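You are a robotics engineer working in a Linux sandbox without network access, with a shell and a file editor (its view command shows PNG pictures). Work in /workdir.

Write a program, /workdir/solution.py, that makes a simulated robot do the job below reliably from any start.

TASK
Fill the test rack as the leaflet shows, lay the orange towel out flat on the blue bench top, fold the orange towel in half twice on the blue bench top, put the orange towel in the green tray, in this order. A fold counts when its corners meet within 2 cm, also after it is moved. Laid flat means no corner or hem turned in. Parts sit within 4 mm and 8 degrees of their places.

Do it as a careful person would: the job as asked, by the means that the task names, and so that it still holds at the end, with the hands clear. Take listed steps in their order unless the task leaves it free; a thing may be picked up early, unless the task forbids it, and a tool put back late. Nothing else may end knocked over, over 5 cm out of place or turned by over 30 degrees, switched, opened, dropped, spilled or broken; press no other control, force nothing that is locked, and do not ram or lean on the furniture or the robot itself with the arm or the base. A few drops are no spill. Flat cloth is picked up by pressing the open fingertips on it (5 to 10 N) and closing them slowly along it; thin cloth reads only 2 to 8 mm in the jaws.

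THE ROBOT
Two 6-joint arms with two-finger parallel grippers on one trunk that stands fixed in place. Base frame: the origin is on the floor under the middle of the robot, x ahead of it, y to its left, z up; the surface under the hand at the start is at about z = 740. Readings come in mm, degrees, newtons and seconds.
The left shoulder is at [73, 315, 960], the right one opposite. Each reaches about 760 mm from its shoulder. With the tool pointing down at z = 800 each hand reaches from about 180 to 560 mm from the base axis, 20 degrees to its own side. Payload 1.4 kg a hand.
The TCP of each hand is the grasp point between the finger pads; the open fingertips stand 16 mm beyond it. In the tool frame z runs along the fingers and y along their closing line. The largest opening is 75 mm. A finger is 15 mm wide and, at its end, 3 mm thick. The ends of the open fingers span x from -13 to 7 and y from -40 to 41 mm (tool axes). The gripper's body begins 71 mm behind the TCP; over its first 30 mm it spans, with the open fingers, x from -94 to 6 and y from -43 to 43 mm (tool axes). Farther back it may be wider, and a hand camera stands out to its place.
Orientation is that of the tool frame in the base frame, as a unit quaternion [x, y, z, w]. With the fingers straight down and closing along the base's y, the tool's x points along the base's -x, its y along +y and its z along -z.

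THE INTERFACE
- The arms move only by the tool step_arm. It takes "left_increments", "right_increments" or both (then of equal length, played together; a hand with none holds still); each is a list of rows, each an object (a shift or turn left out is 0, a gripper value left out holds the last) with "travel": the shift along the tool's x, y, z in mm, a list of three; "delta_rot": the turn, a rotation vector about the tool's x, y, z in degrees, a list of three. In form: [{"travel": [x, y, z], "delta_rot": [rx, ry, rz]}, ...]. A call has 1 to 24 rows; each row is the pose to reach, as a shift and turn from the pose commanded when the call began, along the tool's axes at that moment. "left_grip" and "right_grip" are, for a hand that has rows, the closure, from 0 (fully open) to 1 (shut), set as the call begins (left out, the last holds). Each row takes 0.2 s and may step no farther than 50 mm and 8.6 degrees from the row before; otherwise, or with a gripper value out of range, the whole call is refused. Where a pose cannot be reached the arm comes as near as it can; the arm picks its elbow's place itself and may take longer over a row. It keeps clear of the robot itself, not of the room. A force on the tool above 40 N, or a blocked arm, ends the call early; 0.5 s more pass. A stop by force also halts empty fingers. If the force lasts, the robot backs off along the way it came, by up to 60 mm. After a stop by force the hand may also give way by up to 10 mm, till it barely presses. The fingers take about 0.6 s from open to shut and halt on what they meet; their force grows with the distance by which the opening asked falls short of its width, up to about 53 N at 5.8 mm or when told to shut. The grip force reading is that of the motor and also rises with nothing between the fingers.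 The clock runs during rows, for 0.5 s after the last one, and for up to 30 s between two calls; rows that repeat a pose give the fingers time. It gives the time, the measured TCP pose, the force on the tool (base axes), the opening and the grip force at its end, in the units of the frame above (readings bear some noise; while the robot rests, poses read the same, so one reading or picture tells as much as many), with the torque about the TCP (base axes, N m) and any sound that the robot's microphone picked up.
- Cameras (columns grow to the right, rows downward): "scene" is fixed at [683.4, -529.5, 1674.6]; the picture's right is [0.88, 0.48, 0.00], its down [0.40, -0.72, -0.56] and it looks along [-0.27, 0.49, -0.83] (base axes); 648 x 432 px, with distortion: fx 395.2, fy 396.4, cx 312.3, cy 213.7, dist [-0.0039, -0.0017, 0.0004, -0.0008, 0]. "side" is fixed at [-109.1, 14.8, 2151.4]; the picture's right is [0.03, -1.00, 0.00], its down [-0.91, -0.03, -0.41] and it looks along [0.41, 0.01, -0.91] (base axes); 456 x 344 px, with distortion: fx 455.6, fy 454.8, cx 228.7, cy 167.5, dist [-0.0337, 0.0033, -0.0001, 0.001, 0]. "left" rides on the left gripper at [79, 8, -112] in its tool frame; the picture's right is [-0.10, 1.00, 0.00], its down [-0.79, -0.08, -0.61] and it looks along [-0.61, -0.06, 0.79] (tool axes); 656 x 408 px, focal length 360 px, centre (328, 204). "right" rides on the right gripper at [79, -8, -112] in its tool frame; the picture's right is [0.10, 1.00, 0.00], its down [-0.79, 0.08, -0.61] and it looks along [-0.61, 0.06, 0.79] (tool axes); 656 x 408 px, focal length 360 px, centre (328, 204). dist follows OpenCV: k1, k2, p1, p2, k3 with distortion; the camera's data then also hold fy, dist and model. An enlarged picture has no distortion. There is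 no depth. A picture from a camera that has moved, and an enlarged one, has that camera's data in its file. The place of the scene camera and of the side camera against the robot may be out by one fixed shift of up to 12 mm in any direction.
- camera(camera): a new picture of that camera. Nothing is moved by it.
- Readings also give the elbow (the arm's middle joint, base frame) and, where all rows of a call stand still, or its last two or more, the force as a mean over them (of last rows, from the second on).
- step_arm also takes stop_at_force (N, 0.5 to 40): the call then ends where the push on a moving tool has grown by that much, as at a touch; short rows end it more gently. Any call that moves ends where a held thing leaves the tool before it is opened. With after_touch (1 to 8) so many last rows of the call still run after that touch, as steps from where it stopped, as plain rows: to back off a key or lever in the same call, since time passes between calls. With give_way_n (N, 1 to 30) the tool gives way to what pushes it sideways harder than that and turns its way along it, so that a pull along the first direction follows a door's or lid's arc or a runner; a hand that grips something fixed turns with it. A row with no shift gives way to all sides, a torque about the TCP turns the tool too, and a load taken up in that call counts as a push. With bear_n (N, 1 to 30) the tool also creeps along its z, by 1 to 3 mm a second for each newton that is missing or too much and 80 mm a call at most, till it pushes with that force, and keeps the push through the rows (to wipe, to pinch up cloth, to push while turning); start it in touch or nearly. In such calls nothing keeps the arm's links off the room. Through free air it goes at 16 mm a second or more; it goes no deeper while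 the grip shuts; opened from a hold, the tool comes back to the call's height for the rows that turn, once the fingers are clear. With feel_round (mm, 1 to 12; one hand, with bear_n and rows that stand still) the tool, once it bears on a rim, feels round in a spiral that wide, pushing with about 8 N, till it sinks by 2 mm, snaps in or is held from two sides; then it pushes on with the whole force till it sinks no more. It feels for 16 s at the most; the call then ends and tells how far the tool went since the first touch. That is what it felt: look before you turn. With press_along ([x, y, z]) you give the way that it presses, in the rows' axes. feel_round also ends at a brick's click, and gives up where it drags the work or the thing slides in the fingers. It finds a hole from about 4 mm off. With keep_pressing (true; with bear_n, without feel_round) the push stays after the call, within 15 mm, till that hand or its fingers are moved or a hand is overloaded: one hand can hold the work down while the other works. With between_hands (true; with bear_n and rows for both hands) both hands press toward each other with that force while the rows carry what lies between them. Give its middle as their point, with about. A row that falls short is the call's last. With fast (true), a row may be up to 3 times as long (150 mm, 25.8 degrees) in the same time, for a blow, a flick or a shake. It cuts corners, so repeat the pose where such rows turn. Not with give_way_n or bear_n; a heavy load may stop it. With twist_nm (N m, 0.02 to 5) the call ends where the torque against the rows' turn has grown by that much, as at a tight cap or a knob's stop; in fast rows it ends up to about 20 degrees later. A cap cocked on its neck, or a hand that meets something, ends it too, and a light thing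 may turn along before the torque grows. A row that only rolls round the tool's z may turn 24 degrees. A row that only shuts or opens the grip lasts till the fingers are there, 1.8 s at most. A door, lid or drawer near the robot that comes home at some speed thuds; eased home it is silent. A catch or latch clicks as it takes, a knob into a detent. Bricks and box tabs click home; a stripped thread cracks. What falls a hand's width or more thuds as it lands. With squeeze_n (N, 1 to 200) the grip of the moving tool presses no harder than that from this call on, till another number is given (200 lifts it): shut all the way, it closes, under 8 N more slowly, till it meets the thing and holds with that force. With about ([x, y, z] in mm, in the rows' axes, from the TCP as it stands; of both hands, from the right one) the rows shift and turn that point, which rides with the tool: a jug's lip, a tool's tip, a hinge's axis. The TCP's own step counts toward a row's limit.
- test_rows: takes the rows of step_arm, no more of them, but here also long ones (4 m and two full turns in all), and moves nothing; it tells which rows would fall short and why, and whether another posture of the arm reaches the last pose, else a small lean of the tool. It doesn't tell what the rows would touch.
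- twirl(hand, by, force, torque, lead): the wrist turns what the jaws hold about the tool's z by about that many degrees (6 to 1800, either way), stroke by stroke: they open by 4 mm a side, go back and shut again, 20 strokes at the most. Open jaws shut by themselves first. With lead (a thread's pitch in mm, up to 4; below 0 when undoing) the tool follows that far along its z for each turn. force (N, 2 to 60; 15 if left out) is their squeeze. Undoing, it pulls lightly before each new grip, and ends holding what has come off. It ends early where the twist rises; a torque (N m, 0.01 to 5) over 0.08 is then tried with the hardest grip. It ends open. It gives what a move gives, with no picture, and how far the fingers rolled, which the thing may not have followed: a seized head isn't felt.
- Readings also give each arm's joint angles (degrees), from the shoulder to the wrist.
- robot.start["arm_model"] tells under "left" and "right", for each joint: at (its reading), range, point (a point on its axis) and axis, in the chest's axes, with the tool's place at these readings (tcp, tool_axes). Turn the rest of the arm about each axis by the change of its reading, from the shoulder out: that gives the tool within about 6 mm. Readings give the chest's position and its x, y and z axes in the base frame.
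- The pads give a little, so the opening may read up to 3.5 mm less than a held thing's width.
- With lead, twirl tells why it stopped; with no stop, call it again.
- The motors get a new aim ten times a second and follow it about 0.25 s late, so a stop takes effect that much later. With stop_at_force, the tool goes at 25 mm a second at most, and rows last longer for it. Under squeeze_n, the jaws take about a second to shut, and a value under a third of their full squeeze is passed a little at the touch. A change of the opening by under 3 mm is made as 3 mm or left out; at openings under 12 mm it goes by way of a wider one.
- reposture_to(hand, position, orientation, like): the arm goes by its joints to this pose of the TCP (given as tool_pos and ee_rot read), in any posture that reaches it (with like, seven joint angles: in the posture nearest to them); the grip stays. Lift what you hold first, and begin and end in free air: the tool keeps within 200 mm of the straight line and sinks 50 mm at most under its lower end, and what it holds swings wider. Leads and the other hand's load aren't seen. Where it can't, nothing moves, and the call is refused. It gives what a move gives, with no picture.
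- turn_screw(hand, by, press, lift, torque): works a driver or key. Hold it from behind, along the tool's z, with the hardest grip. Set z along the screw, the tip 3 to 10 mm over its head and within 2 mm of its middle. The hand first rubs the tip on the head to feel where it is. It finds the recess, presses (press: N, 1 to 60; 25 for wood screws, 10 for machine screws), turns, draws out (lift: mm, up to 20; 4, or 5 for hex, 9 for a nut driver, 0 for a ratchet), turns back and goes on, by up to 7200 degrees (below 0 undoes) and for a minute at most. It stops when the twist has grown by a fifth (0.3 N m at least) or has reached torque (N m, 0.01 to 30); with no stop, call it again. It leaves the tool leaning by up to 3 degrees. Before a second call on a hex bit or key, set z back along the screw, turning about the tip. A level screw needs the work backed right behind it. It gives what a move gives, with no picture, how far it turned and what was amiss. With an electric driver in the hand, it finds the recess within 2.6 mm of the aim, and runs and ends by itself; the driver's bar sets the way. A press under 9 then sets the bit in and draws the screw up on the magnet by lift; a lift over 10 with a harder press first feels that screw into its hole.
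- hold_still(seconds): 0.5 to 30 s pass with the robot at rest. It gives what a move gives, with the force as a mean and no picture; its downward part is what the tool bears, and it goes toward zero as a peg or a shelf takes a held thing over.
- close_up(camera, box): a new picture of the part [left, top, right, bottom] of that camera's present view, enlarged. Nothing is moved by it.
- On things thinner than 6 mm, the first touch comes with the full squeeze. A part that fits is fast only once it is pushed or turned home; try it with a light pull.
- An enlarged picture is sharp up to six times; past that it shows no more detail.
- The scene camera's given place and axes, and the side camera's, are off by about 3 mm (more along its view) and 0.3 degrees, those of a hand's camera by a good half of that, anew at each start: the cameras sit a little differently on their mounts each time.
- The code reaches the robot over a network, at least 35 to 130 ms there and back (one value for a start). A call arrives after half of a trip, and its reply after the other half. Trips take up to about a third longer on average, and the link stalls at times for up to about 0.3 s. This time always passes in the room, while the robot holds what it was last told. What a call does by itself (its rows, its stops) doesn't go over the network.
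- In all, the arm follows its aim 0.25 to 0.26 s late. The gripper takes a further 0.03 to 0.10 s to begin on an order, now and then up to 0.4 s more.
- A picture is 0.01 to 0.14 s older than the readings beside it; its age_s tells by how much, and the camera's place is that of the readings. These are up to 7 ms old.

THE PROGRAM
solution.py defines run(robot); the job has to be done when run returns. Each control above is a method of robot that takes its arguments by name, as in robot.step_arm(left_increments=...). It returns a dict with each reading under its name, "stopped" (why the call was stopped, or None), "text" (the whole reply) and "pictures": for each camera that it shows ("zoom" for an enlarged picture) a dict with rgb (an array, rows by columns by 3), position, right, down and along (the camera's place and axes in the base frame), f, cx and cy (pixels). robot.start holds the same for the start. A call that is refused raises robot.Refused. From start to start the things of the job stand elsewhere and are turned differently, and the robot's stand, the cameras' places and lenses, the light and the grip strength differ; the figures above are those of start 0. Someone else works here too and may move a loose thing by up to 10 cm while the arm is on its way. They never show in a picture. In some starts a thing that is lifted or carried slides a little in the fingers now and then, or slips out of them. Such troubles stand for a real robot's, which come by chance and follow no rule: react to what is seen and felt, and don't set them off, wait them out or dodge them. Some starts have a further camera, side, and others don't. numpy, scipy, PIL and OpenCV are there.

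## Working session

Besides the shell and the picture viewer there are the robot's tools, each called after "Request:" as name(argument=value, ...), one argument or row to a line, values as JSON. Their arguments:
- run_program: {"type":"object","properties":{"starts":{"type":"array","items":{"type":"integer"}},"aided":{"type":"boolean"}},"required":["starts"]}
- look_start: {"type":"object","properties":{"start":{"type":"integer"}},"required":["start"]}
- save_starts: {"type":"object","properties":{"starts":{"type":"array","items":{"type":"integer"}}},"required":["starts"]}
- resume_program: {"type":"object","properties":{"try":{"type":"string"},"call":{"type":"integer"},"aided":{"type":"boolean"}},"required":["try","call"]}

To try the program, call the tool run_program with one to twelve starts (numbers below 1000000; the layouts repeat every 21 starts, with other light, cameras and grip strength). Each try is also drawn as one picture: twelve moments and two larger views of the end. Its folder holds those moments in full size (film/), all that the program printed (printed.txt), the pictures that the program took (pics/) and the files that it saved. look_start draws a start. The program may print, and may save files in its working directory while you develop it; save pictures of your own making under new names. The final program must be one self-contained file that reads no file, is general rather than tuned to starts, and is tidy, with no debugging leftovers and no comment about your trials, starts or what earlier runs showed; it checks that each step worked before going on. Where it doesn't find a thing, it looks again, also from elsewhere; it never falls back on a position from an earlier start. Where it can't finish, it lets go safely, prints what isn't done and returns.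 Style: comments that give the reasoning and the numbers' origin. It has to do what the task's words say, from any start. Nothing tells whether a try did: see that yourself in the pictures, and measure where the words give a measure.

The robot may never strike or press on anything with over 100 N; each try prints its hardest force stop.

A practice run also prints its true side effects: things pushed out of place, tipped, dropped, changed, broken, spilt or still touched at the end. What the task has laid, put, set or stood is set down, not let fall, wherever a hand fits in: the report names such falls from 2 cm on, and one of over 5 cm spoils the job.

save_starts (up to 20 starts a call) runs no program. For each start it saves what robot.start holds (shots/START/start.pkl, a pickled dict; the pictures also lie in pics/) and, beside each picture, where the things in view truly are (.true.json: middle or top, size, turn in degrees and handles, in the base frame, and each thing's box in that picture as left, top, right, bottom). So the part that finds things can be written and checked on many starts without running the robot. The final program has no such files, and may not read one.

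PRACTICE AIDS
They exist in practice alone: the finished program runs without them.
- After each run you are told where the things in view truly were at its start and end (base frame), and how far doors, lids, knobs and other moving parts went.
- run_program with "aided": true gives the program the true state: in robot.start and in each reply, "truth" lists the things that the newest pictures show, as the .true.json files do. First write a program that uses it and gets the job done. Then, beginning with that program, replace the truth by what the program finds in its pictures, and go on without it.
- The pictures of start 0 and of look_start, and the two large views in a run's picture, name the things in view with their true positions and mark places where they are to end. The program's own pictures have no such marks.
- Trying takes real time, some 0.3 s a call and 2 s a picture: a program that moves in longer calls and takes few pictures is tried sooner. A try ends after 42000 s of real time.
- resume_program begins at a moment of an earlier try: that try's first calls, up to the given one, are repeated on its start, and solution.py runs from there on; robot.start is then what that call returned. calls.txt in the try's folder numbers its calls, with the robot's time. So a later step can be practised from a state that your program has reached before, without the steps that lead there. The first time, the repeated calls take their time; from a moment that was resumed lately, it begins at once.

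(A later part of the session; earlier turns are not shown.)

```bash
cd /workdir; cat src/30_calibrate.py src/40_items.py; sed -n 195,226p src/10_vision.py
```

```text
# ------------------------------------------------------------- calibration
# The rack is flat, finely marked and of known height, so each picture of it
# tells where the camera was.  A few such pictures give the errors of both arms
# and of the fixed cameras, all against the same rack.

FINGERTIPS = np.array([[6.6, -39, 13.2], [6.6, 39, 13.2]])  # as the camera sees them, open
FIXED_ERRORS = np.array([8.0] * 3 + [0.3] * 3)              # from the brief
JOINT_PLAY = np.array([0.1, 0.1, 0.15, 0.2, 0.2, 0.2])      # what the offsets leave unexplained


class Sighting:
    """Points of the rack and the pixels at which a picture shows them."""

    def __init__(self, picture, rack, good):
        self.picture = picture
        self.points = RACK_POINTS[good][::good.sum() // 12]
        self.pixels = picture.project(placed(rack, self.points))


def sight_rack(picture, rack):
    """A sighting of the rack near the given pose, or None.  The camera's aim
    is less sure than its place, so the camera is turned towards the match."""
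    for reach, yaws, step in ((170, (-6, 0, 6), 4), (55, (-6, -3, 0, 3, 6), 2.5)):
        ranges = rack[0][:2, None] + [-reach, reach]
        score, found = match_rack(picture, *ranges, heading(rack[1][:, 0]) + np.array(yaws), step)
        rays = unit([found[0] - picture.pose[0], rack[0] - picture.pose[0]])
        picture.pose = picture.pose[0], turn(np.degrees(np.cross(*rays))) @ picture.pose[1]
    fit, good = fit_rack(picture, (rack[0], found[1]), (7, 4, 2, 1.2))
    return Sighting(picture, fit, good) if score > 0.5 and good.mean() > 0.6 else None


def calibrate(rig, rack, sightings, fingertips):
    """Set the errors of arms and cameras that explain the sightings and the
    fingertips' pixels best; returns the rack's pose."""
    spreads = ([[20, 20, 5]] + [ARM_ERRORS] * 2 + [FIXED_ERRORS] * len(rig.fixed)
               + [JOINT_PLAY] * len(sightings))
    cuts = np.cumsum([len(spread) for spread in spreads])
    readings = [rig.arms[s.picture.camera].reading_at(s.picture) if s.picture.camera in SIDE else None
                for s in sightings]

    def apply(x):
        (dx, dy, yaw), *parts = np.split(x, cuts[:-1])
        for arm in rig.arms.values():
            arm.set_errors(parts.pop(0))
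        for name in rig.fixed:
            rig.fixed_errors[name] = parts.pop(0)
        return nudged(rack, np.array([dx, dy, 0, 0, 0, yaw])), parts

    def errors(x):
        moved, plays = apply(x)
        misses = []
        for sighting, reading, play in zip(sightings, readings, plays):
            picture = sighting.picture
            if reading is None:
                pose = nudged(picture.read_pose, rig.fixed_errors[picture.camera])
            else:
                arm = rig.arms[picture.camera]
                pose = compose(arm.true_pose(reading + play), arm.true_mount)
            misses.append(picture.project(placed(moved, sighting.points), pose) - sighting.pixels)
        for picture, pixels in fingertips:
            misses.append(picture.project(FINGERTIPS, rig.arms[picture.camera].true_mount) - pixels)
        return np.concatenate([np.concatenate(misses).ravel() / 0.5, x / np.concatenate(spreads)])

    return apply(least_squares(errors, np.zeros(cuts[-1]), method="lm", ftol=1e-3).x)[0]


# ------------------------------------------------- bottles, vials and the cup

class Kind:
    """The shape and look of a kind of item, measured in enlarged pictures.

    `parts` are its convex parts from the bottom up, each as (height, radius)
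    pairs; a square part gives half its side.  `marks` tell for a colour where
    it must show and where it must not, as (towards the camera, sideways, up).
    The share of the marks that are right and that of the outline which is seen
    must add up to `least`.
    """

    def __init__(self, name, parts, marks, least, square=False):
        self.name, self.marks, self.least, self.square = name, marks, least, square
        self.columns = [(max(radius for _, radius in part), part[-1][0]) for part in parts]
        self.width, self.height = 2 * self.columns[0][0], self.columns[-1][1]
        angles = np.radians(np.arange(45, 405, 90 if square else 12))
        ring = np.stack([np.cos(angles), np.sin(angles)], 1) * (np.sqrt(2) if square else 1)
        self.parts = [np.concatenate([flat(radius * ring, z) for z, radius in part]) for part in parts]

    @property
    def top(self):
        """The kind's uppermost part, as far as it stands out of the rack."""
        top = copy.copy(self)
        top.parts = [np.maximum(self.parts[-1], [-np.inf, -np.inf, HOLE_DEPTH])]
        return top


def bottle(colour):
    least = 0.7 if colour == "blue" else 0.85   # blue on blue has a faint outline
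    return Kind(f"{colour} bottle", [[(0, 12), (43, 12), (49, 7.8)], [(49, 7.8), (61, 7.8), (72, 3.6)]], {
        colour: ([(4, 9, 45), (4, -9, 45), (10, 0, 46), (12, 0, 39), (9, 7, 41), (9, -7, 41)],
                 [(0, 17, 40), (0, -17, 40), (0, 17, 10), (0, -17, 10), (18, 0, 0)]),
        "white": ([(0, 0, 71), (0, 4, 62), (0, -4, 62), (5, 0, 58)], [])}, least)


BOTTLES = {colour: bottle(colour) for colour in RINGS}
# Print and shadows are dark too, so a vial needs much more evidence.
VIAL = Kind("vial", [[(0, 8.5), (1.7, 10), (50, 10)], [(50, 10.4), (58, 10.4), (60, 9.2)]], {
    "dark": ([(0, 0, 60), (7, 0, 60), (-7, 0, 60), (0, 7, 60), (0, -7, 60), (9, 0, 55)],
             [(0, 18, 60), (0, -18, 60), (-18, 0, 60), (-13, 13, 60), (-13, -13, 60),
              (15, 0, 40), (10, 10, 35), (10, -10, 35)])}, 1.38, square=True)
CUP = Kind("cup", [[(0, 16.5), (50, 16.9)]], {
    "yellow": ([(15, 0, 50), (-15, 0, 50), (0, 15, 50), (0, -15, 50), (-10, 10, 50), (-10, -10, 50),
                (17, 0, 25), (15, 0, 5)],
               [(0, 22, 50), (0, -22, 50), (-22, 0, 50), (-16, 16, 50), (-16, -16, 50), (24, 0, 0)])}, 0.85)
KINDS = [*BOTTLES.values(), VIAL, CUP]


class Item:
    """An upright item; its pose is that of the middle of its foot."""

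    def __init__(self, kind, pose, camera=None):
        self.kind, self.pose, self.camera = kind, pose, camera

    @property
    def place(self):
        return self.pose[0]

    def distance(self, points):
        local = placed(inverse(self.pose), points)
        return np.min([column_distance(local, *column, self.kind.square) for column in self.kind.columns], 0)


def item_outline(picture, kind, pose):
    """Points of the item (in its own frame) that lie on the borders of its
    parts in the picture, with their pixels and outward normals."""
    points, normals, above = [], [], []
    for part in kind.parts[::-1]:
        pixels = picture.project(placed(pose, part)).astype(np.float32)
        hull = cv2.convexHull(pixels, returnPoints=False)[:, 0]
        for a, b in zip(hull, np.roll(hull, -1)):
            count = int(norm(part[b] - part[a]) / 2.5) + 1
            for share in (np.arange(count) + 0.5) / count:
                pixel = pixels[a] + share * (pixels[b] - pixels[a])
                if all(cv2.pointPolygonTest(other, pixel.tolist(), True) < -1 for other in above):
                    points.append(part[a] + share * (part[b] - part[a]))
                    normals.append(unit((pixels[b] - pixels[a])[::-1] * [1, -1]))
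        above.append(pixels[hull])
    return np.array(points), picture.project(placed(pose, points)), np.array(normals)


def fit_item(picture, kind, pose, spread, reaches):
    """The pose at which the item's outline lies on edges in the picture, and
    the share of the outline that does.  `spread` tells how far each of the
    three shifts and three turns may be out."""
    scale = 1 / picture.pixel_size(pose[0])
    middle = np.array([0, 0, 0.7 * kind.height])
    change, spread = np.zeros(6), np.maximum(spread, 0.001)

    def changed(change):
        return compose(nudged((placed(pose, middle), pose[1]), change), (-middle, np.eye(3)))

    for reach in reaches:
        reach = max(reach * scale, 2.0)
        points, pixels, normals = item_outline(picture, kind, changed(change))
        offsets = np.arange(-reach - 1.5, reach + 1.51, 0.5)
        profile = sample(picture.smooth, pixels[:, None] + offsets[:, None] * normals[:, None])
        contrast, offsets = norm(profile[:, 2:] - profile[:, :-2]), offsets[1:-1]
        found, strength = peak_offsets(offsets, contrast, contrast * np.exp(-0.5 * (offsets / reach) ** 2))
        edges = pixels + found[:, None] * normals
        seen = picture.sees(placed(changed(change), points)[None])[0]
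        good = seen & (strength > 5)
        if good.sum() < 12:
            return pose, 0.0

        def errors(change, points=points, edges=edges, normals=normals):
            return ((picture.project(placed(changed(change), points)) - edges) * normals).sum(1) / scale

        change = robust_fit(lambda x: errors(x)[good], change, spread, 0.3)
        good &= abs(errors(change)) < max(0.7, 0.9 / scale)
    # The long sides fit wherever the item is along them, so its ends count more.
    axis = unit(np.subtract(*picture.project(placed(pose, [middle, 0 * middle]))))
    weight = 1 + 3 * (normals @ axis) ** 2
    sharp = np.minimum(strength / 15, 1)
    return changed(change), (good * sharp) @ weight / max(seen @ weight, 0.6 * weight.sum())


def find_items(picture, cells):
    """The items that stand on these cells of the bench (a map's x and y)."""
    cells, items = flat(cells), []
    towards = unit(flat(picture.pose[0] - cells, 0))
    for kind in KINDS:
        colour = next(iter(kind.marks))
        near = ndimage.maximum_filter(picture.colours[colour], int(picture.focal[0] / 12))
        hinted = (sample(near, picture.project(cells + 0.8 * kind.height * UP)) > 0.5) & picture.sees(
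            cells + 0.8 * kind.height * UP)
        if not hinted.any():
            continue
        axes = np.stack([towards[hinted], np.cross(UP, towards[hinted]), 0 * towards[hinted] + UP], 1)
        score = hinted.astype(float)
        for colour, marks in kind.marks.items():
            for wanted, offsets in zip((1, 0), marks):
                if offsets:
                    pixels = picture.project(cells[hinted, None] + offsets @ axes)
                    shown = ndimage.map_coordinates(picture.colours[colour], pixels.T[::-1], order=1)
                    score[hinted] *= 1 - abs(shown - wanted).mean(0)
        score = ndimage.gaussian_filter(score, 0.7)
        while score.max() > max(0.4, kind.least - 0.8):
            place, marked = cells.reshape(-1, 3)[score.argmax()], score.max()
            score[norm(cells - place) < kind.width] = 0
            fits = [fit_item(picture, kind, (place, rot_z(yaw)), [5, 5, 0, 0, 0, 20 * kind.square], (3, 2, 1))
                    for yaw in ((0, 30, 60) if kind.square else (0,))]
            pose, quality = max(fits, key=lambda fit: fit[1])
            if marked + quality > kind.least:
                items.append(Item(kind, pose, picture.camera))
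    return items


            (plan, window), (plan * plan, window), (plan, pattern)))
        spread = np.sqrt(np.maximum(squares - total ** 2 / window.sum(), 1.0))
        _, score, _, (column, row) = cv2.minMaxLoc(product / spread / np.linalg.norm(pattern))
        if score > best[0]:
            best = score, (flat(cells[row, column] + reach, RACK_TOP), rot_z(yaw))
    return best


def fit_rack(picture, rack, reaches, spread=(30, 30, 30, 8, 8, 8)):
    """The rack's pose as this picture shows it, from a pose that is right to
    within reaches[0] mm, and which outline points agree with it."""
    scale = 1 / picture.pixel_size(rack[0])
    white = picture.smooth.min(2)
    for reach in reaches:
        reach = max(reach * scale, 2.5)
        pixels, along, out = (picture.project(placed(rack, RACK_POINTS + 0.5 * d))
                              for d in (0, np.cross(RACK_NORMALS, UP), RACK_NORMALS))
        normals = unit((along - pixels)[:, ::-1] * [-1, 1])
        normals *= np.sign(((out - pixels) * normals).sum(1))[:, None]
        offsets = np.arange(-reach - 1, reach + 1.01, 0.5)
        profile = sample(white, pixels[:, None] + offsets[:, None] * normals[:, None])
        fall, offsets = profile[:, :-2] - profile[:, 2:], offsets[1:-1]
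        found, strength = peak_offsets(offsets, fall, fall * np.exp(-0.35 * (offsets / reach) ** 2))
        edges = pixels + found[:, None] * normals
        inside = sample(white, (edges - 2.5 * normals)[None])[0]
        good = (strength > 3) & picture.shows(edges, 4) & picture.sees(placed(rack, [RACK_POINTS]))[0]
        if good.sum() < 30:
            return rack, np.zeros(len(good), bool)
        good &= inside > 0.55 * np.percentile(inside[good], 80)     # the hand's shadow dims the white

        def errors(change, rack=rack, edges=edges, normals=normals):
            seen = picture.project(placed(nudged(rack, change), RACK_POINTS))
```

```bash
cd /workdir; cat src/50_bench.py
```

```text
# ---------------------------------------------------------------- the bench

CELL = 5.0
CELLS = grid((100, 1100), (-750, 950), CELL)    # the map covers more than the arms reach
PARKED = {hand: (np.array([230.0, 560 * side, 1000]), tool_axes(55 * side)) for hand, side in SIDE.items()}
RACK_BOX = np.array([[*-RACK_HALF, BENCH_Z - RACK_TOP], [*RACK_HALF, 0]])
RACK_CORNERS = flat(RACK_HALF * [(-1, -1), (-1, 1), (1, 1), (1, -1)], 0)
TRAY_TOP = BENCH_Z + 30
LEAFLET_HEIGHT, LEAFLET_SLOPE = 275.0, 0.2   # it stands like a tent, its front leaning back


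def cell_of(points):
    index = np.rint((np.asarray(points)[..., :2] - CELLS[0, 0]) / CELL).astype(int)
    return tuple(np.moveaxis(np.clip(index, 0, np.array(CELLS.shape[:2]) - 1), -1, 0))


def largest_patch(mask):
    labels, count = ndimage.label(mask)
    return labels == np.bincount(labels.ravel(), minlength=2)[1:].argmax() + 1


def on_map(picture, colour, z=BENCH_Z):
    """The cells at which a picture shows this colour, at the height z."""
    points = flat(CELLS, z)
    return (sample(picture.colours[colour], picture.project(points)) > 0.5) & picture.sees(points)


@functools.cache
def viewpoints(hand):
    """Poses above the bench from which a hand may look at it."""
    poses = [(at_height(shoulder(hand) + radius * rot_z(swing_angle)[:, 0], z), tool_axes(swing_angle + roll, lean))
             for swing_angle in SIDE[hand] * np.arange(-70, 51, 12) for radius in (230, 300, 370, 440, 510)
             for z in (900, 960, 1020, 1090) for roll in range(-90, 91, 30) for lean in (0, 15, 30, 45)]
    poses = [pose for pose in poses if within_range(joints_for(hand, pose), 6) and joints_for(hand, pose)[1] > -25]
    return np.array([pose[0] for pose in poses]), np.array([pose[1] for pose in poses])


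class Bench:
    """What is known of the things on the bench, and moves that keep off them."""

    def __init__(self, rig):
        self.rig = rig
        self.rack = None
        self.items = []         # standing loose
        self.racked = {}        # by their holes, with their poses in the rack's frame
        self.tray = None        # as a box
        # The pose of the middle of the leaflet's front foot, and half its width.
        # Until the far part of the bench has been seen, all of it counts as taken.
        self.leaflet = (np.array([570, 0, BENCH_Z]), np.eye(3)), 900
        self.blue, self.green, self.towel = np.zeros((3,) + CELLS.shape[:2], bool)

    # -- looking

    @property
    def top(self):
        """The cells of the bench top: the hull of the blue that has been seen."""
        cells = np.argwhere(largest_patch(ndimage.binary_opening(self.blue, iterations=3)))
        top = np.zeros(self.blue.shape, np.uint8)
        return cv2.fillConvexPoly(top, cv2.convexHull(np.int32(cells[:, ::-1])), 1) > 0

    def note_furniture(self, picture):
        """Add a picture to the maps of the bench, the tray and the towel."""
        self.blue |= on_map(picture, "bench")
        self.green |= on_map(picture, "green", BENCH_Z + 3) & on_map(picture, "green", TRAY_TOP - 3)
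        self.towel = (self.towel | on_map(picture, "orange")) & ~on_map(picture, "bench")
        if self.green.sum() * CELL ** 2 > 10000:
            cells = CELLS[largest_patch(self.green)]
            self.tray = np.array([flat(cells.min(0) - CELL), flat(cells.max(0) + CELL, TRAY_TOP)])

    def place_leaflet(self):
        """The leaflet stands on the largest part of the top that no picture shows bare."""
        covered = self.top & ~ndimage.binary_opening(self.blue) & ~ndimage.binary_dilation(self.towel | self.green)
        covered = largest_patch(ndimage.binary_opening(covered & (CELLS[..., 0] > 450), iterations=5))
        if covered.any():
            front = CELLS[covered.argmax(0), range(covered.shape[1])][covered.any(0)]
            axes = rot_z(-np.degrees(np.arctan(np.median(np.divide(*(front[10:] - front[:-10]).T)))))
            local = flat(CELLS[covered]) @ axes
            foot = local[local[:, 0] < local[:, 0].min() + 100]
            low, high = foot.min(0) - CELL, foot.max(0) + CELL
            self.leaflet = (axes @ [low[0], (low[1] + high[1]) / 2, BENCH_Z], axes), (high[1] - low[1]) / 2 + 10

    def leaflet_distance(self, points):
        local = placed(inverse(self.leaflet[0]), points)
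        local[..., 0] -= LEAFLET_SLOPE * np.maximum(local[..., 2], 0)
        return box_distance(local, np.array([[0, -self.leaflet[1], -99], [999, self.leaflet[1], LEAFLET_HEIGHT]]))

    def note_items(self, picture):
        """Bring the list of loose items up to date; returns those in this picture."""
        near = (norm(flat(CELLS) - picture.pose[0]) < 2.0 * (picture.pose[0][2] - BENCH_Z)) & picture.sees(flat(CELLS, 775))
        near &= ndimage.binary_dilation(self.top, iterations=2)
        if not near.any():
            return []
        found = find_items(picture, grid(*zip(CELLS[near].min(0), CELLS[near].max(0) + CELL), 2.5))
        found = [item for item in found if near[cell_of(item.place)]
                 and box_distance(placed(inverse(self.rack), item.place), RACK_BOX) > 5]

        def stale(old):
            axis = old.place + np.outer([0.5, 0.9], old.kind.height * UP)
            gone = (sample(picture.colours["bench"], picture.project([axis])) > 0.5) & picture.sees(axis[None])
            return gone.all() or any(norm(new.place - old.place) < 18 or old.kind is new.kind is not VIAL
                                     for new in found)

        self.items = [old for old in self.items if not stale(old)] + found
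        return found

    def views(self, hand, points, farthest, flattest):
        """For each of the hand's viewpoints, which of the points it shows from
        no farther than `farthest` and no flatter than the angle `flattest`."""
        arm, (places, axes) = self.rig.arms[hand], viewpoints(hand)
        rays = points - (places + axes @ arm.true_mount[0])[:, None]
        pixels = arm.view.project(rays @ (axes @ arm.true_mount[1]), (np.zeros(3), np.eye(3)))
        return (arm.view.shows(pixels, 15) & (sample(arm.view.hidden, pixels) == 0) & (norm(rays) < farthest)
                & (-unit(rays)[..., 2] > np.sin(np.radians(flattest))))

    def go_to_view(self, hand, scores):
        """Go to the best of the hand's viewpoints that is clear; returns its number."""
        places, axes = viewpoints(hand)
        for best in np.argsort(-scores)[:min(400, (scores > 0).sum())]:
            pose = places[best], axes[best]
            if self.rig.arms[hand].reaches(pose, 2) and self.room(hand, pose) > 35:
                self.travel(hand, pose, MAX_OPENING)
                return best
        return None

    def survey(self, hand, done):
        """Look over the part of the bench within the hand's reach, view by
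        view, until done() or all has been seen."""
        within = (norm(CELLS - shoulder(hand)[:2]) < 640) & (CELLS[..., 1] * SIDE[hand] > -60)
        points = flat(CELLS[::6, ::6][(self.top & within)[::6, ::6]], BENCH_Z + 30)
        seen, wanted = self.views(hand, points, 560, 42), np.ones(len(points))
        for _ in range(8):
            distance = norm(viewpoints(hand)[0] - self.rig.arms[hand].goal[0])
            best = self.go_to_view(hand, seen @ wanted - 1.5 - distance / 100)
            if best is None:
                return
            picture = self.rig.look(hand)
            note("survey")  # DEV
            self.note_furniture(picture)
            self.note_items(picture)
            if done():
                return
            wanted[seen[best]] *= 0.15      # a thing at the picture's border may have been missed

    def find(self, kind):
        """The items of a kind, nearest the rack first; they are searched for if none is known."""
        def known():
            return [item for item in self.items if item.kind is kind]

        for hand in ("left", "right", "left"):
            if not known():
                self.park(OTHER[hand])
                self.survey(hand, known)
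        if not known():
            raise Trouble(f"no {kind.name} is to be seen")
        return sorted(known(), key=lambda item: norm(item.place - self.rack[0]))

    def see_rack(self, picture, rack=None):
        """The rack's pose as a hand's picture shows it, or None if it is not
        about where it is expected."""
        rack, view, held = rack or self.rack, picture.copy(), self.rig.arms[picture.camera].held
        frames = [(rack, item) for item in self.racked.values()]
        for frame, item in frames + ([] if held is None else [(self.rig.arms[picture.camera].pose, held)]):
            for part in item.kind.parts:
                view.hide(placed(compose(frame, item.pose), part), 0.5)
        rack, good = fit_rack(view, rack, (6, 3, 1.2), (6, 6, 2, 0.4, 0.4, 1))
        seen = view.sees(placed(rack, [RACK_POINTS])).sum()
        say("  rack", good.sum(), seen, rack[0] - self.rack[0])  # DEV
        return rack if good.sum() > max(25, 0.45 * seen) else None

    def shows_home(self, picture, rack, hole):
        """Whether the picture shows the top of a racked item where it belongs,
        by its outline and its colour; over an empty hole each is half right at most."""
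        kind, pose = self.racked[hole].kind, compose(rack, self.racked[hole].pose)
        pose, quality = fit_item(picture, kind.top, pose, [1.5, 1.5, 0.5, 0, 0, 0], (3, 2, 1))
        colour, (marks, _) = next(iter(kind.marks.items()))
        marks = placed((pose[0], rot_z(heading(picture.pose[0] - pose[0]))), [m for m in marks if m[2] > 30])
        marked = sample(picture.colours[colour], picture.project([marks])).mean()
        say("racked", kind.name, round(quality, 2), round(marked, 2))  # DEV
        return quality + 0.5 * marked > 0.88

    def review_rack(self):
        """Look at the rack from above, since it may have been moved, and strike
        off the items that two pictures do not show home in it."""
        self.park("left")
        around = placed(self.rack, np.concatenate([RACK_CORNERS * size for size in ([1, 1, 1], [3.5, 1, 1], [1, 2.1, 1])]))
        shown = self.views("right", around, 600, 45).sum(1).astype(float)
        doubted, looks = list(self.racked), 0
        for _ in range(5):
            best = self.go_to_view("right", shown)
            if best is None:
                break
            shown[norm(viewpoints("right")[0] - viewpoints("right")[0][best]) < 80] = 0
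            picture = self.rig.look("right")
            note("review")  # DEV
            guess = self.rack
            for reach, turn_reach, step in ((130, 40, 4), (15, 6, 2)):
                _, guess = match_rack(picture, *(guess[0][:2, None] + [-reach, reach]),
                                      heading(guess[1][:, 0]) + np.linspace(-turn_reach, turn_reach, 11), step)
            rack = self.see_rack(picture, guess)
            if rack is not None:
                self.rack = flat(rack[0], RACK_TOP), rot_z(heading(rack[1][:, 0]))
                self.note_furniture(picture)
                self.note_items(picture)
                doubted, looks = [hole for hole in doubted if not self.shows_home(picture, rack, hole)], looks + 1
                if not doubted or looks == 2:
                    self.racked = {hole: item for hole, item in self.racked.items() if hole not in doubted}
                    return
        raise Trouble("the rack is not to be seen")

    # -- moving

    def distance(self, points, skip=None):
        """How near the points come to the things on the bench."""
        near = [self.leaflet_distance(points)]
        if self.tray is not None:
            near.append(box_distance(points, self.tray))
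        if self.rack is not None:
            in_rack = placed(inverse(self.rack), points)
            near += [box_distance(in_rack, RACK_BOX) + 15] + [item.distance(in_rack) for item in self.racked.values()]
        near += [item.distance(points) for item in self.items
                 if item is not skip and norm(item.place[:2] - points[0, :2]) < 250]
        return np.min(near)

    def room(self, hand, pose, opening=MAX_OPENING, skip=None):
        """The hand's distance from all that it must not touch.  The robot
        keeps it off its own body by the readings, so these count too."""
        points = hand_points(opening)
        as_read = placed(forward(hand, self.rig.arms[hand].reading_for(pose)), points)
        points = placed(pose, points)
        return min(self.distance(points, skip), points[:, 2].min() - BENCH_Z + 10,
                   body_distance(hand, np.concatenate([points, as_read])).min() - 8,
                   arms_apart({hand: pose, OTHER[hand]: self.rig.arms[OTHER[hand]].goal}) - 10)

    def travel(self, hand, goal, opening=None):
        """Go up, across and down to the goal, as low as keeps the hand and its
        item well clear of things; what slips out then has not far to fall."""
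        arm = self.rig.arms[hand]
        start, width = arm.goal, round(max(arm.width, opening or 0))
        heap = BENCH_Z + 80 * ndimage.binary_dilation(self.towel & self.top, iterations=3) if self.blue.any() else None

        load = [] if arm.held is None else [placed(arm.held.pose, arm.held.kind.parts[0])]

        def room(pose):
            points = placed(pose, np.concatenate(load + [hand_points(width)]))
            above = np.inf if heap is None else (points[:, 2] - heap[cell_of(points)]).min() + 8
            return min(self.room(hand, pose, width), self.distance(points), above)

        best = -np.inf, None
        for floor in np.arange(min(start[0][2], goal[0][2]), 1031, 15):
            ends = [(at_height(point, max(point[2], floor)), axes) for point, axes in (start, goal)]
            across = [ends[0]] + swing(hand, *ends)
            dense = [blend(a, b, part) for a, b in zip(across, across[1:]) for part in (0.33, 0.67, 1)]
            least = min(map(room, dense)) if all(arm.reaches(pose, -4) for pose in across) else -1
            if least > best[0] + 1:
                best = least, across
            if least > 20:
                break
        path = [start]
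        for pose in best[1] + [goal]:
            if norm(pose[0] - path[-1][0]) + norm(turn_of(pose[1] @ path[-1][1].T)) > 0.01:
                path += line(path[-1], pose, 48)
        grip = {} if opening is None else {f"{hand}_grip": 1 - opening / MAX_OPENING}
        self.rig.play({hand: eased(path)[1:] if len(path) > 1 else path}, not arm.astray, **grip)
        if arm.astray:
            self.rig.jump(hand, goal)

    def park(self, hand):
        if norm(self.rig.arms[hand].goal[0] - PARKED[hand][0]) > 40:
            self.travel(hand, PARKED[hand])

    # -- getting ready

    def find_rack(self):
        """Look for the rack with the fixed cameras, then with the hands."""
        def pictures():
            yield from map(self.rig.look, self.rig.fixed)
            for hand, y in (("right", -450), ("right", -150), ("left", 150), ("left", 450)):
                self.park(OTHER[hand])
                for lean in (0, 20):
                    self.travel(hand, (np.array([330.0, y, 1020]), tool_axes(0, lean)))
                    yield self.rig.look(hand)

        for picture in pictures():
            _, rack = match_rack(picture, (180, 700), (-650, 650), range(0, 360, 12), 5)
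            closer = self.rig.look(picture.camera, placed(rack, RACK_CORNERS * 2))
            for turned in (0, 180):     # from afar its two ends look much alike
                guess = rack[0], rot_z(turned) @ rack[1]
                score, guess = match_rack(closer, *(rack[0][:2, None] + [-30, 30]),
                                          heading(guess[1][:, 0]) + np.arange(-9, 10, 3), 2.5)
                if score > 0.6:
                    return guess
        raise Trouble("the rack is nowhere to be seen")

    def get_ready(self):
        """Find the rack, calibrate on it and map the bench."""
        rig = self.rig
        for hand in SIDE:
            rig.jump(hand, PARKED[hand])
        self.rack = self.find_rack()
        sightings, fingertips, pictures = [], [], []

        def keep(picture):
            pictures.append(picture)
            if picture.camera in SIDE:
                tips = find_fingertips(picture, picture.project(FINGERTIPS, rig.arms[picture.camera].mount))
                fingertips.extend([] if tips is None else [(picture, tips)])

        def sight(camera):
            whole = rig.look(camera)
            keep(whole)
            small = whole.pixel_size(self.rack[0]) > 1.2
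            sighting = sight_rack(rig.look(camera, placed(self.rack, RACK_CORNERS * [3, 1.8, 0])) if small else whole,
                                  self.rack)
            note("rack", ok=sighting is not None)  # DEV
            if sighting is not None:
                sightings.append(sighting)
                self.rack = calibrate(rig, self.rack, sightings, fingertips)
            return sighting is not None

        for hand in SIDE:
            keep(Picture(hand, rig.robot.start["pictures"][hand]))
        for camera in rig.fixed:
            sight(camera)
        for hand in ("right", "left"):
            self.park(OTHER[hand])
            shown = self.views(hand, placed(self.rack, RACK_CORNERS * 1.1), 680, 27).all(1)
            postures = np.array([joints_for(hand, pose) for pose in zip(*viewpoints(hand))])
            # Postures far apart tell the joints' offsets from each other.
            novelty, count = 1000 - norm(viewpoints(hand)[0] - self.rack[0]), 0
            for _ in range(8):
                best = self.go_to_view(hand, shown * novelty)
                count += best is not None and sight(hand)
                if best is None or count == 4:
                    break
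                novelty = np.minimum(novelty, norm((postures - postures[best]) * [1, 1, 1, 1, 1, 0.6]))
            if count < 2:
                raise Trouble(f"the {hand} hand's camera does not make out the rack")
            if not any(picture.camera == hand for picture, _ in fingertips):
                # They stand out against the bare bench beside the rack.
                self.travel(hand, (flat(self.rack[0] + [0, 160, 0], BENCH_Z + 150), tool_axes(-30 * SIDE[hand])))
                keep(rig.look(hand))
                self.rack = calibrate(rig, self.rack, sightings, fingertips)
        for picture in pictures[len(SIDE):] + pictures[:len(SIDE)]:
            self.note_furniture(rig.place_picture(picture))
```

```bash
cd /workdir; cat src/70_cloth.py src/80_towel.py
```

```text
# ---------------------------------------------------------- seeing the towel

TOWEL = np.array([275.0, 395.0])    # its sides and its thickness, measured in pictures
LAYER = 5.0
FINE = 2.0
PLAN = grid((120, 960), (-640, 860), FINE)


def fine_cell_of(points):
    index = np.rint((points - PLAN[0, 0]) / FINE).astype(int)
    return tuple(np.clip(index, 0, np.array(PLAN.shape[:2]) - 1).T)


class Outline:
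    """The towel as seen from above: what a picture shows orange and none
    shows bare, on a map at the height z."""

    def __init__(self, bench, z=BENCH_Z + LAYER / 2):
        self.bench, self.z = bench, z
        self.orange, self.bare, self.lines = np.zeros((3,) + PLAN.shape[:2], bool)
        self.on_top = ndimage.binary_erosion(bench.top)[cell_of(PLAN)]
        self.cells = self.border = np.zeros((0, 2))
        self.sure = np.zeros(0, bool)   # which points of the border have bare ground beside them

    def add(self, picture, in_the_open=False):
        """Take in a picture.  `in_the_open` says that nothing stands between
        its camera and the towel, so that shadows count as bare too."""
        note("outline")  # DEV
        points = flat(PLAN, self.z)
        pixels, seen = picture.project(points), picture.sees(points)
        orange = seen & (sample(picture.colours["orange"], pixels) > 0.5)
        self.orange |= orange
        # A hem that lies on the cloth is 8 to 15 % darker than its surroundings, the weave 3 % at most.
        light = cv2.GaussianBlur(np.log(sample(picture.smooth[..., 0], pixels) + 4), (0, 0), 0.8)
        darker = cv2.morphologyEx(light, cv2.MORPH_BLACKHAT, cv2.getStructuringElement(cv2.MORPH_ELLIPSE, (9, 9)))
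        self.lines |= (darker > 0.06) & ndimage.binary_erosion(ndimage.binary_closing(orange, iterations=2), iterations=3)
        bare = ~orange if in_the_open else sample(picture.colours["bench"] + picture.colours["green"], pixels) > 0.5
        self.bare |= seen & bare
        mask = ndimage.binary_closing(self.orange & ~self.bare & self.on_top, iterations=2)
        mask = ndimage.binary_fill_holes(largest_patch(ndimage.binary_opening(mask)))
        if mask.sum() > 100:
            border = max(cv2.findContours(np.uint8(mask), cv2.RETR_EXTERNAL, cv2.CHAIN_APPROX_NONE)[0], key=len)
            border = tuple(border[:, 0, ::-1].T)
            self.cells, self.border = PLAN[mask], PLAN[border]
            disc = np.float32(norm(grid((-30, 31), (-30, 31), FINE)) <= 30)
            self.covered = cv2.filter2D(np.float32(mask), -1, disc / disc.sum())[border]
            self.sure = ndimage.binary_dilation((self.bare | ~self.on_top) & ~mask, iterations=6)[border]
        return self

    def tips(self):
        """The points at which the outline comes to a tip, the sharpest first.
        At a true corner a quarter of the ground within 30 mm is covered."""
        covered = np.where(self.sure, self.covered, 1)
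        return [self.border[k] for k in np.argsort(covered) if covered[k] < 0.4
                and k == np.where(norm(self.border - self.border[k]) < 25, covered, 1).argmin()]

    def tip(self, near):
        """The tip nearest a point, and the direction of its bisector into the towel."""
        tip = min(self.tips(), key=lambda tip: norm(tip - near), default=None)
        if tip is None or norm(tip - near) > 110:
            raise Trouble("the towel's corner is not where it was")
        inward = unit(self.cells[norm(self.cells - tip) < 45].mean(0) - tip)
        close = self.border[norm(self.border - tip) < 10]
        return close[close @ inward < (close @ inward).min() + FINE].mean(0), inward

    def hem_share(self, start, end, slack):
        """On what share of the way from one point to another a hem shows.  It
        may be bowed, and pass the second point by `slack`."""
        edges = self.lines.copy()
        edges[fine_cell_of(self.border)] = True
        edges = ndimage.binary_dilation(edges, iterations=2)
        along, across = np.linspace(0.08, 0.8, 50)[:, None], unit(end - start)[::-1] * [1, -1]
        return max(edges[fine_cell_of(start + along * (end - start + miss * across)
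                                      + 4 * along * (1 - along) * bow * across)].mean()
                   for miss in np.arange(-slack, slack + 1, 5) for bow in range(-24, 25, 4))

    def rectangle(self):
        """The pose of the smallest rectangle round it, with y along the longer
        side and pointing left, and the rectangle's sides."""
        middle, sides, yaw = cv2.minAreaRect(np.float32(self.border))
        yaw = wrap(yaw + (90 if sides[0] > sides[1] else 0), 180)
        return (flat(middle), rot_z(yaw)), np.sort(sides) + FINE / 2


def see_towel(bench, hands, z=BENCH_Z + LAYER / 2):
    """The towel's outline, from the fixed cameras and from as many views of
    these hands as it takes to have seen all of it from near, with bare ground
    all round it, except where the other hand holds it."""
    rig, outline, close = bench.rig, Outline(bench, z), np.zeros(PLAN.shape[:2], bool)
    for camera in rig.fixed:
        outline.add(rig.look(camera))
    used = {hand: np.zeros(len(viewpoints(hand)[0])) for hand in hands}
    searched = flat(CELLS[::12, ::12][bench.top[::12, ::12]])
    for _ in range(5):
        if len(outline.border):
            wanted = ~outline.sure | ~close[fine_cell_of(outline.border)]
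            for hand in set(SIDE) - set(hands):
                wanted &= norm(outline.border - rig.arms[hand].goal[0][:2]) > 150
            if wanted.mean() < 0.08:
                break
            points, weights = flat(outline.border[::8]), np.where(wanted[::8], 1, 0.1)
        else:
            points, weights = searched, np.ones(len(searched))
        scores = {hand: bench.views(hand, points, 560, 45) @ weights / (1 + used[hand]) / (
            1 + norm(viewpoints(hand)[0] - rig.arms[hand].goal[0]) / 2000) for hand in hands}
        for hand in sorted(hands, key=lambda hand: -scores[hand].max()):
            best = bench.go_to_view(hand, scores[hand])
            if best is not None:
                used[hand] += norm(viewpoints(hand)[0] - viewpoints(hand)[0][best]) < 100
                picture = rig.look(hand)
                outline.add(picture)
                close |= picture.sees(flat(PLAN))
                break
    if not len(outline.border):
        raise Trouble("the towel is not to be seen")
    bench.towel[:] = False
    bench.towel[cell_of(outline.cells)] = True
    return outline


# -------------------------------------------------------- handling the towel

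PRESS = 7.5         # the middle of the brief's 5 to 10 N
FINGER_END = np.array([2.0, 0, 16])


def touching(spot, axes):
    """The pose at which the fingertips are at a spot."""
    return spot - axes @ FINGER_END, axes


def fingertips_of(pose):
    return placed(pose, FINGER_END)


def give(hand, pose, force):
    """How far the soft arm must be sent past a contact to press with a force.
    It yields 1 mm for each newton at 325 mm from its shoulder."""
    return force * max(norm(pose[0][:2] - shoulder(hand)[:2]) / 325, 0.9) ** 2


def yaw_of(pose):
    return heading(np.cross(pose[1][:, 1], UP))


def leaning(bench, hand, pose):
    """The pose, leaned along the arm (or, failing that, also turned in line with it)
    by as little as brings it within reach and keeps the hand's body off the leaflet."""
    spot = fingertips_of(pose)
    out, gap = unit(flat(spot - shoulder(hand), 0)), min(12, bench.leaflet_distance(spot) - 15)
    for turned in np.linspace(0, wrap(heading(out) - yaw_of(pose)), 21):
        for lean in sorted(range(-30, 91, 2), key=abs):
            leaned = touching(spot, turn(lean * np.cross(out, UP)) @ rot_z(turned) @ pose[1])
            if (bench.rig.arms[hand].reaches(leaned, 1)
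                    and bench.leaflet_distance(placed(leaned, hand_points(0))).min() > gap):
                return leaned
    raise Trouble(f"the {hand} hand can't reach {spot.round()}")


def carry(bench, *stations, step=40.0, **options):
    """Take one hand, or both in step, through stations: poses by hand."""
    last = {hand: bench.rig.arms[hand].goal for hand in stations[0]}
    paths = {hand: [pose] for hand, pose in last.items()}
    for station in stations:
        count = max(len(line(last[hand], station[hand], step)) for hand in last)
        for hand, path in paths.items():
            path += [leaning(bench, hand, blend(last[hand], station[hand], (k + 1) / count)) for k in range(count)]
        last = station
    bench.rig.play({hand: eased(path)[1:] for hand, path in paths.items()}, **options)


def plan_touch(bench, hand, spot, yaw, opening):
    """The pose with both fingertips on a spot whose yaw is nearest the one
    wanted, and which leans least; None if there is none."""
    arm = bench.rig.arms[hand]
    choices = itertools.product(yaw + np.arange(-180, 180, 10), (0, 8, 16, 24, 32, 40, -10))
    out = heading(spot - shoulder(hand))
    for turned, lean in sorted(choices, key=lambda c: abs(wrap(c[0] - yaw)) + abs(c[1])
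                               + 0.05 * abs(wrap(c[0] - out))):
        pose = touching(spot, tool_axes(turned, lean))
        ends = shifted(pose, -give(hand, pose, PRESS) * UP), look_from(pose)
        if all(arm.reaches(end, 2) for end in ends) and min(
                bench.room(hand, pose, opening), bench.room(hand, ends[1])) > 5:
            return pose
    return None


def look_from(pose):
    """From here the camera sees 50 mm all round the spot, past the open fingers."""
    return shifted(pose, -100 * pose[1][:, 2])


def press(bench, poses, force, **options):
    """Bring the fingertips down on their spots.  Where they meet something
    much sooner or later than expected, the aim is set right."""
    rig, depths = bench.rig, {hand: give(hand, pose, force) for hand, pose in poses.items()}
    carry(bench, {hand: shifted(pose, 20 * UP) for hand, pose in poses.items()},
          {hand: shifted(pose, -depths[hand] * UP) for hand, pose in poses.items()}, step=15, free=False, **options)
    for _ in range(2):
        past = {hand: rig.arms[hand].pose[0][2] - rig.arms[hand].goal[0][2] for hand in poses}
        errors = {hand: past[hand] - np.clip(past[hand], depths[hand], 1.4 * depths[hand]) for hand in poses}
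        say("  press", [(hand, round(float(past[hand]), 1), round(depths[hand]), rig.arms[hand].force) for hand in poses])  # DEV
        if all(abs(errors[hand]) < 0.25 * depths[hand] for hand in poses):
            break
        carry(bench, {hand: shifted(rig.arms[hand].goal, errors[hand] * UP) for hand in poses}, free=False)


def pinch(bench, poses, opening):
    """Press the fingertips on the towel and close them; returns the hands that caught it."""
    rig = bench.rig
    press(bench, poses, PRESS, **{f"{hand}_grip": 1 - opening / MAX_OPENING for hand in poses})
    rig.grip(poses, 0, 6, squeeze_n=45)
    say("  closed", [(hand, rig.arms[hand].width, rig.reply[hand + "_gripper_force"]) for hand in poses])  # DEV
    missed = [hand for hand in poses if not holds_cloth(rig.arms[hand])]
    if missed:
        rig.grip(missed, opening)
    for _ in range(2):
        with contextlib.suppress(Trouble):      # the robot stops if the cloth slips out
            carry(bench, {hand: shifted(pose, 15 * UP) for hand, pose in poses.items()}, step=15, free=False)
            break
    return [hand for hand in poses if hand not in missed and holds_cloth(rig.arms[hand])]


def holds_cloth(arm):
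    return 1.7 < arm.width < 30     # the brief: cloth reads 2 mm or more


def check_pinch(rig, hands):
    for hand in hands:
        if not holds_cloth(rig.arms[hand]):
            raise Trouble(f"the {hand} hand does not hold the towel")


def pinch_corner(bench, hand, outline, near, turned=0):
    """Pinch the towel's corner that lies near a point.  Closing across the
    bisector folds the tip into the jaws, so that no flap hangs beside them."""
    rig, arm = bench.rig, bench.rig.arms[hand]
    for inset, opening in ((34, 56), (42, 56), (42, 72)):
        for looks in range(4):
            near, inward = outline.tip(near)
            pose = plan_touch(bench, hand, flat(near + inset * inward, BENCH_Z + LAYER), heading(inward) + turned, opening)
            if pose is None:
                raise Trouble(f"the {hand} hand can't get at the towel's corner")
            if looks and norm(look_from(pose)[0] - arm.goal[0]) < 40 and norm(turn_of(pose[1] @ arm.goal[1].T)) < 45:
                break
            bench.travel(hand, look_from(pose), MAX_OPENING)
            outline = Outline(bench).add(rig.look(hand), in_the_open=True)
        note("pinch", hand=hand, tip=near, inward=inward, pose=pose, opening=opening)  # DEV
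        own = norm(np.array(tw()["own_corners"])[:, :2] - near)  # DEV
        caught = pinch(bench, {hand: pose}, opening)
        say("pinch", hand, "corner", own.argmin(), round(own.min()), "inset", inset, "open", opening, "in", round(heading(inward)), "yaw", round(yaw_of(pose)), "lean", round(np.degrees(np.arccos(min(1, -pose[1][2, 2])))), "w", arm.width, bool(caught))  # DEV
        if caught:
            return
    raise Trouble(f"the {hand} hand does not catch the towel's corner")


def tighten(bench, longest):
    """Move the hands apart until the cloth between them holds them back;
    returns the gap between their fingertips."""
    arms = bench.rig.arms
    while True:
        sent, gap = (np.subtract(*(fingertips_of(getattr(arm, name)) for arm in arms.values())) for name in ("goal", "pose"))
        say("  tighten", round(norm(sent)), round(norm(gap)))  # DEV
        if norm(sent) - norm(gap) > 14 or norm(gap) > longest:
            return norm(gap)
        carry(bench, {hand: shifted(arm.goal, 12 * SIDE[hand] * unit(sent)) for hand, arm in arms.items()}, free=False)
        check_pinch(bench.rig, SIDE)


def behind(pose, way, back, height):
    """The pose moved back against the way, with its fingertips at a height."""
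    return touching(flat(fingertips_of(pose) - back * way, BENCH_Z + height), pose[1])


def hang(bench, ends, way, length, run, step=40.0):
    """Lift the towel, which reaches `length` below the hands, clear of the
    bench, at the place from where it will be drawn along `way` to the `ends`."""
    start = {hand: behind(pose, way, run, length + 30) for hand, pose in ends.items()}
    risen = {hand: blend(bench.rig.arms[hand].goal, pose, 0.3) for hand, pose in start.items()}
    carry(bench, {hand: behind(pose, way, 0, length) for hand, pose in risen.items()}, start, step=step, free=False)
    check_pinch(bench.rig, ends)


def draw_out(bench, ends, way, length, run):
    """Lower the hanging towel and draw it along `way`, so that it trails behind
    the hands.  They sink slowly at first: slack would let the hem turn under."""
    def station(pose, part):
        low = fingertips_of(pose)[2] - BENCH_Z
        return behind(pose, way, (run - 30) * (1 - part), length - (length - low) * part * (0.35 + 0.65 * part))

    snap("hang")  # DEV
    parts = np.linspace(0, 1, int(np.hypot(run, length) / 22))
    carry(bench, *({hand: station(pose, part) for hand, pose in ends.items()} for part in parts), step=30, free=False)
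    check_pinch(bench.rig, ends)
    snap("laid")  # DEV


def let_go(bench, hands, opening=MAX_OPENING):
    rig = bench.rig
    rig.grip(hands, opening, 2, squeeze_n=200)
    carry(bench, {hand: shifted(rig.arms[hand].goal, 90 * UP) for hand in hands}, step=20, free=False)


def put_down(bench, place):
    """After trouble: lay down what the hands still hold, and raise them."""
    rig = bench.rig
    ends = {hand: held_at(np.clip(fingertips_of(arm.goal), place - [100, 200, 0], place + [80, 200, 0]), 30,
                          yaw_of(arm.goal))
            for hand, arm in rig.arms.items() if holds_cloth(arm)}
    if ends:
        with contextlib.suppress(Trouble):
            carry(bench, ends, step=25, free=False)
    for hand, arm in rig.arms.items():
        with contextlib.suppress(Trouble):
            rig.grip([hand], MAX_OPENING, 2, squeeze_n=200)
            carry(bench, {hand: (at_height(arm.goal[0], max(arm.goal[0][2], BENCH_Z + 130)), arm.goal[1])}, free=False)
    for hand in SIDE:
        with contextlib.suppress(Trouble):
            bench.travel(hand, PARKED[hand])


# ---------------------------------------------------------- spreading it out

X, Y = np.eye(3)[:2]


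def work_place(bench):
    """The middle of a free patch of the bench that both hands reach well."""
    points = flat(CELLS, BENCH_Z + 10)
    free = np.min([CELL * ndimage.distance_transform_edt(bench.top) + 25, bench.leaflet_distance(points),
                   box_distance(points, bench.tray), box_distance(placed(inverse(bench.rack), points), RACK_BOX) - 10], 0)
    free = ndimage.minimum_filter(free, np.int32(TOWEL / CELL) + 1)
    reach = np.max([norm(CELLS + TOWEL / 2 * [1, SIDE[hand]] - shoulder(hand)[:2]) for hand in SIDE], 0)
    score = np.minimum(free, 50) - 0.1 * reach - np.maximum(reach - 635, 0)     # 635 takes 36 degrees of lean
    score[CELLS[..., 0] - TOWEL[0] / 2 < CHEST[1, 0] + 95] = -np.inf            # room for the hands' cameras
    return flat(CELLS.reshape(-1, 2)[score.argmax()])


def held_at(point, height, yaw):
    return touching(flat(point, BENCH_Z + height), tool_axes(yaw))


def abreast(middle, gap, height, yaw):
    """Poses of both hands beside a point; the yaw is that of the right one."""
    return {hand: held_at(middle + side * gap / 2 * Y, height, -side * yaw) for hand, side in SIDE.items()}


def open_up(bench, place, outline, keeper):
    """Take hold of the two corners of a long side; one hand keeps what it takes first.

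    Hung by any point, its lowest point is a corner.  Stretched between that
    point and that corner, it hangs in two flaps that end in the corners next to it."""
    arms, taker, side = bench.rig.arms, OTHER[keeper], SIDE[keeper]
    bench.park(taker)
    tips = outline.tips()[:4]
    if not tips:
        raise Trouble("no corner of the towel shows")
    pinch_corner(bench, keeper, outline, min(tips, key=lambda tip: tip[0] - side * tip[1]))
    # The lowest corner comes down as far over as a hand that high can reach: 590 mm.
    x, length, run = place[0] - 20, norm(TOWEL) - 35, 340
    over = min(np.sqrt(590 ** 2 - (x - shoulder(keeper)[0]) ** 2) - shoulder("left")[1], 190 - side * place[1])
    ends = {keeper: held_at([x, side * (run - over)], 170, -30 * side)}
    hang(bench, ends, side * Y, length, run)
    draw_out(bench, ends, side * Y, length, run)
    outline = see_towel(bench, [taker])
    pinch_corner(bench, taker, outline, outline.border[norm(outline.border - ends[keeper][0][:2]).argmax()])
    gap = norm(fingertips_of(arms[keeper].goal) - fingertips_of(arms[taker].goal))
    middle = place + [TOWEL[0] / 2 - 20, 35, 0]
    hang(bench, abreast(middle, gap - 40, 25, 60), X, 225, 260)
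    gap = tighten(bench, norm(TOWEL) - 55)
    draw_out(bench, abreast(middle, gap, 25, 60), X, 225, 260)
    let_go(bench, [taker])
    # Only the upper flap's corner will do; the upper flap would hang over the other's hem.
    outline, held = see_towel(bench, [taker]), fingertips_of(arms[keeper].pose)[:2]
    tips = [tip for tip in outline.tips() if tip[0] < held[0] - 70 and abs(norm(tip - held) - TOWEL[1] + 50) < 70]
    shares = [outline.hem_share(tip, held, 50) for tip in tips]
    say("tips", [(np.int32(tip).tolist(), round(norm(tip - held)), round(float(outline.hem_share(tip, held, 50)), 2)) for tip in outline.tips()])  # DEV
    if max(shares, default=0) < 0.75:
        raise Trouble("no long hem of the towel lies open")
    pinch_corner(bench, taker, outline, tips[np.argmax(shares)])


def lay_flat(bench, place, way):
    """Lay the towel by the corners of a long side, which end up ahead on the
    way.  Let go 40 mm up, they open out as they sink; lower, their pleats stay."""
    middle, length, yaw = place + (TOWEL[0] / 2 - 35) * way, TOWEL[0] - 25, -45 * way[0]
    hang(bench, abreast(middle, TOWEL[1] - 115, 40, yaw), way, length, length + 40)
    gap = tighten(bench, TOWEL[1] - 20)
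    say("lay", round(gap))  # DEV
    draw_out(bench, abreast(middle, gap + 4, 40, yaw), way, length, length + 40)
    let_go(bench, list(SIDE), 60)


def open_hem(outline, last_way):
    """The left and right corner of the best long hem that lies open across the
    robot's front, and the way from the towel to it; None if there is none."""
    best = np.inf, None
    for right, left in itertools.permutations(outline.tips()[:6], 2):
        short = TOWEL[1] - norm(left - right)
        if left[1] - right[1] > 250 and -25 < short < 30 and outline.hem_share(left, right, 0) > 0.85:
            way = X * np.sign((left + right)[0] / 2 - outline.cells[:, 0].mean())
            creases = sum((norm(PLAN[outline.lines] - corner) < 70).sum() for corner in (left, right))
            cost = abs(short) + 0.1 * creases + 15 * (way @ last_way > 0)
            say("  hem", left, right, round(short), creases, round(cost))  # DEV
            if cost < best[0]:
                best = cost, ({"left": left, "right": right}, way)
    return best[1]
```

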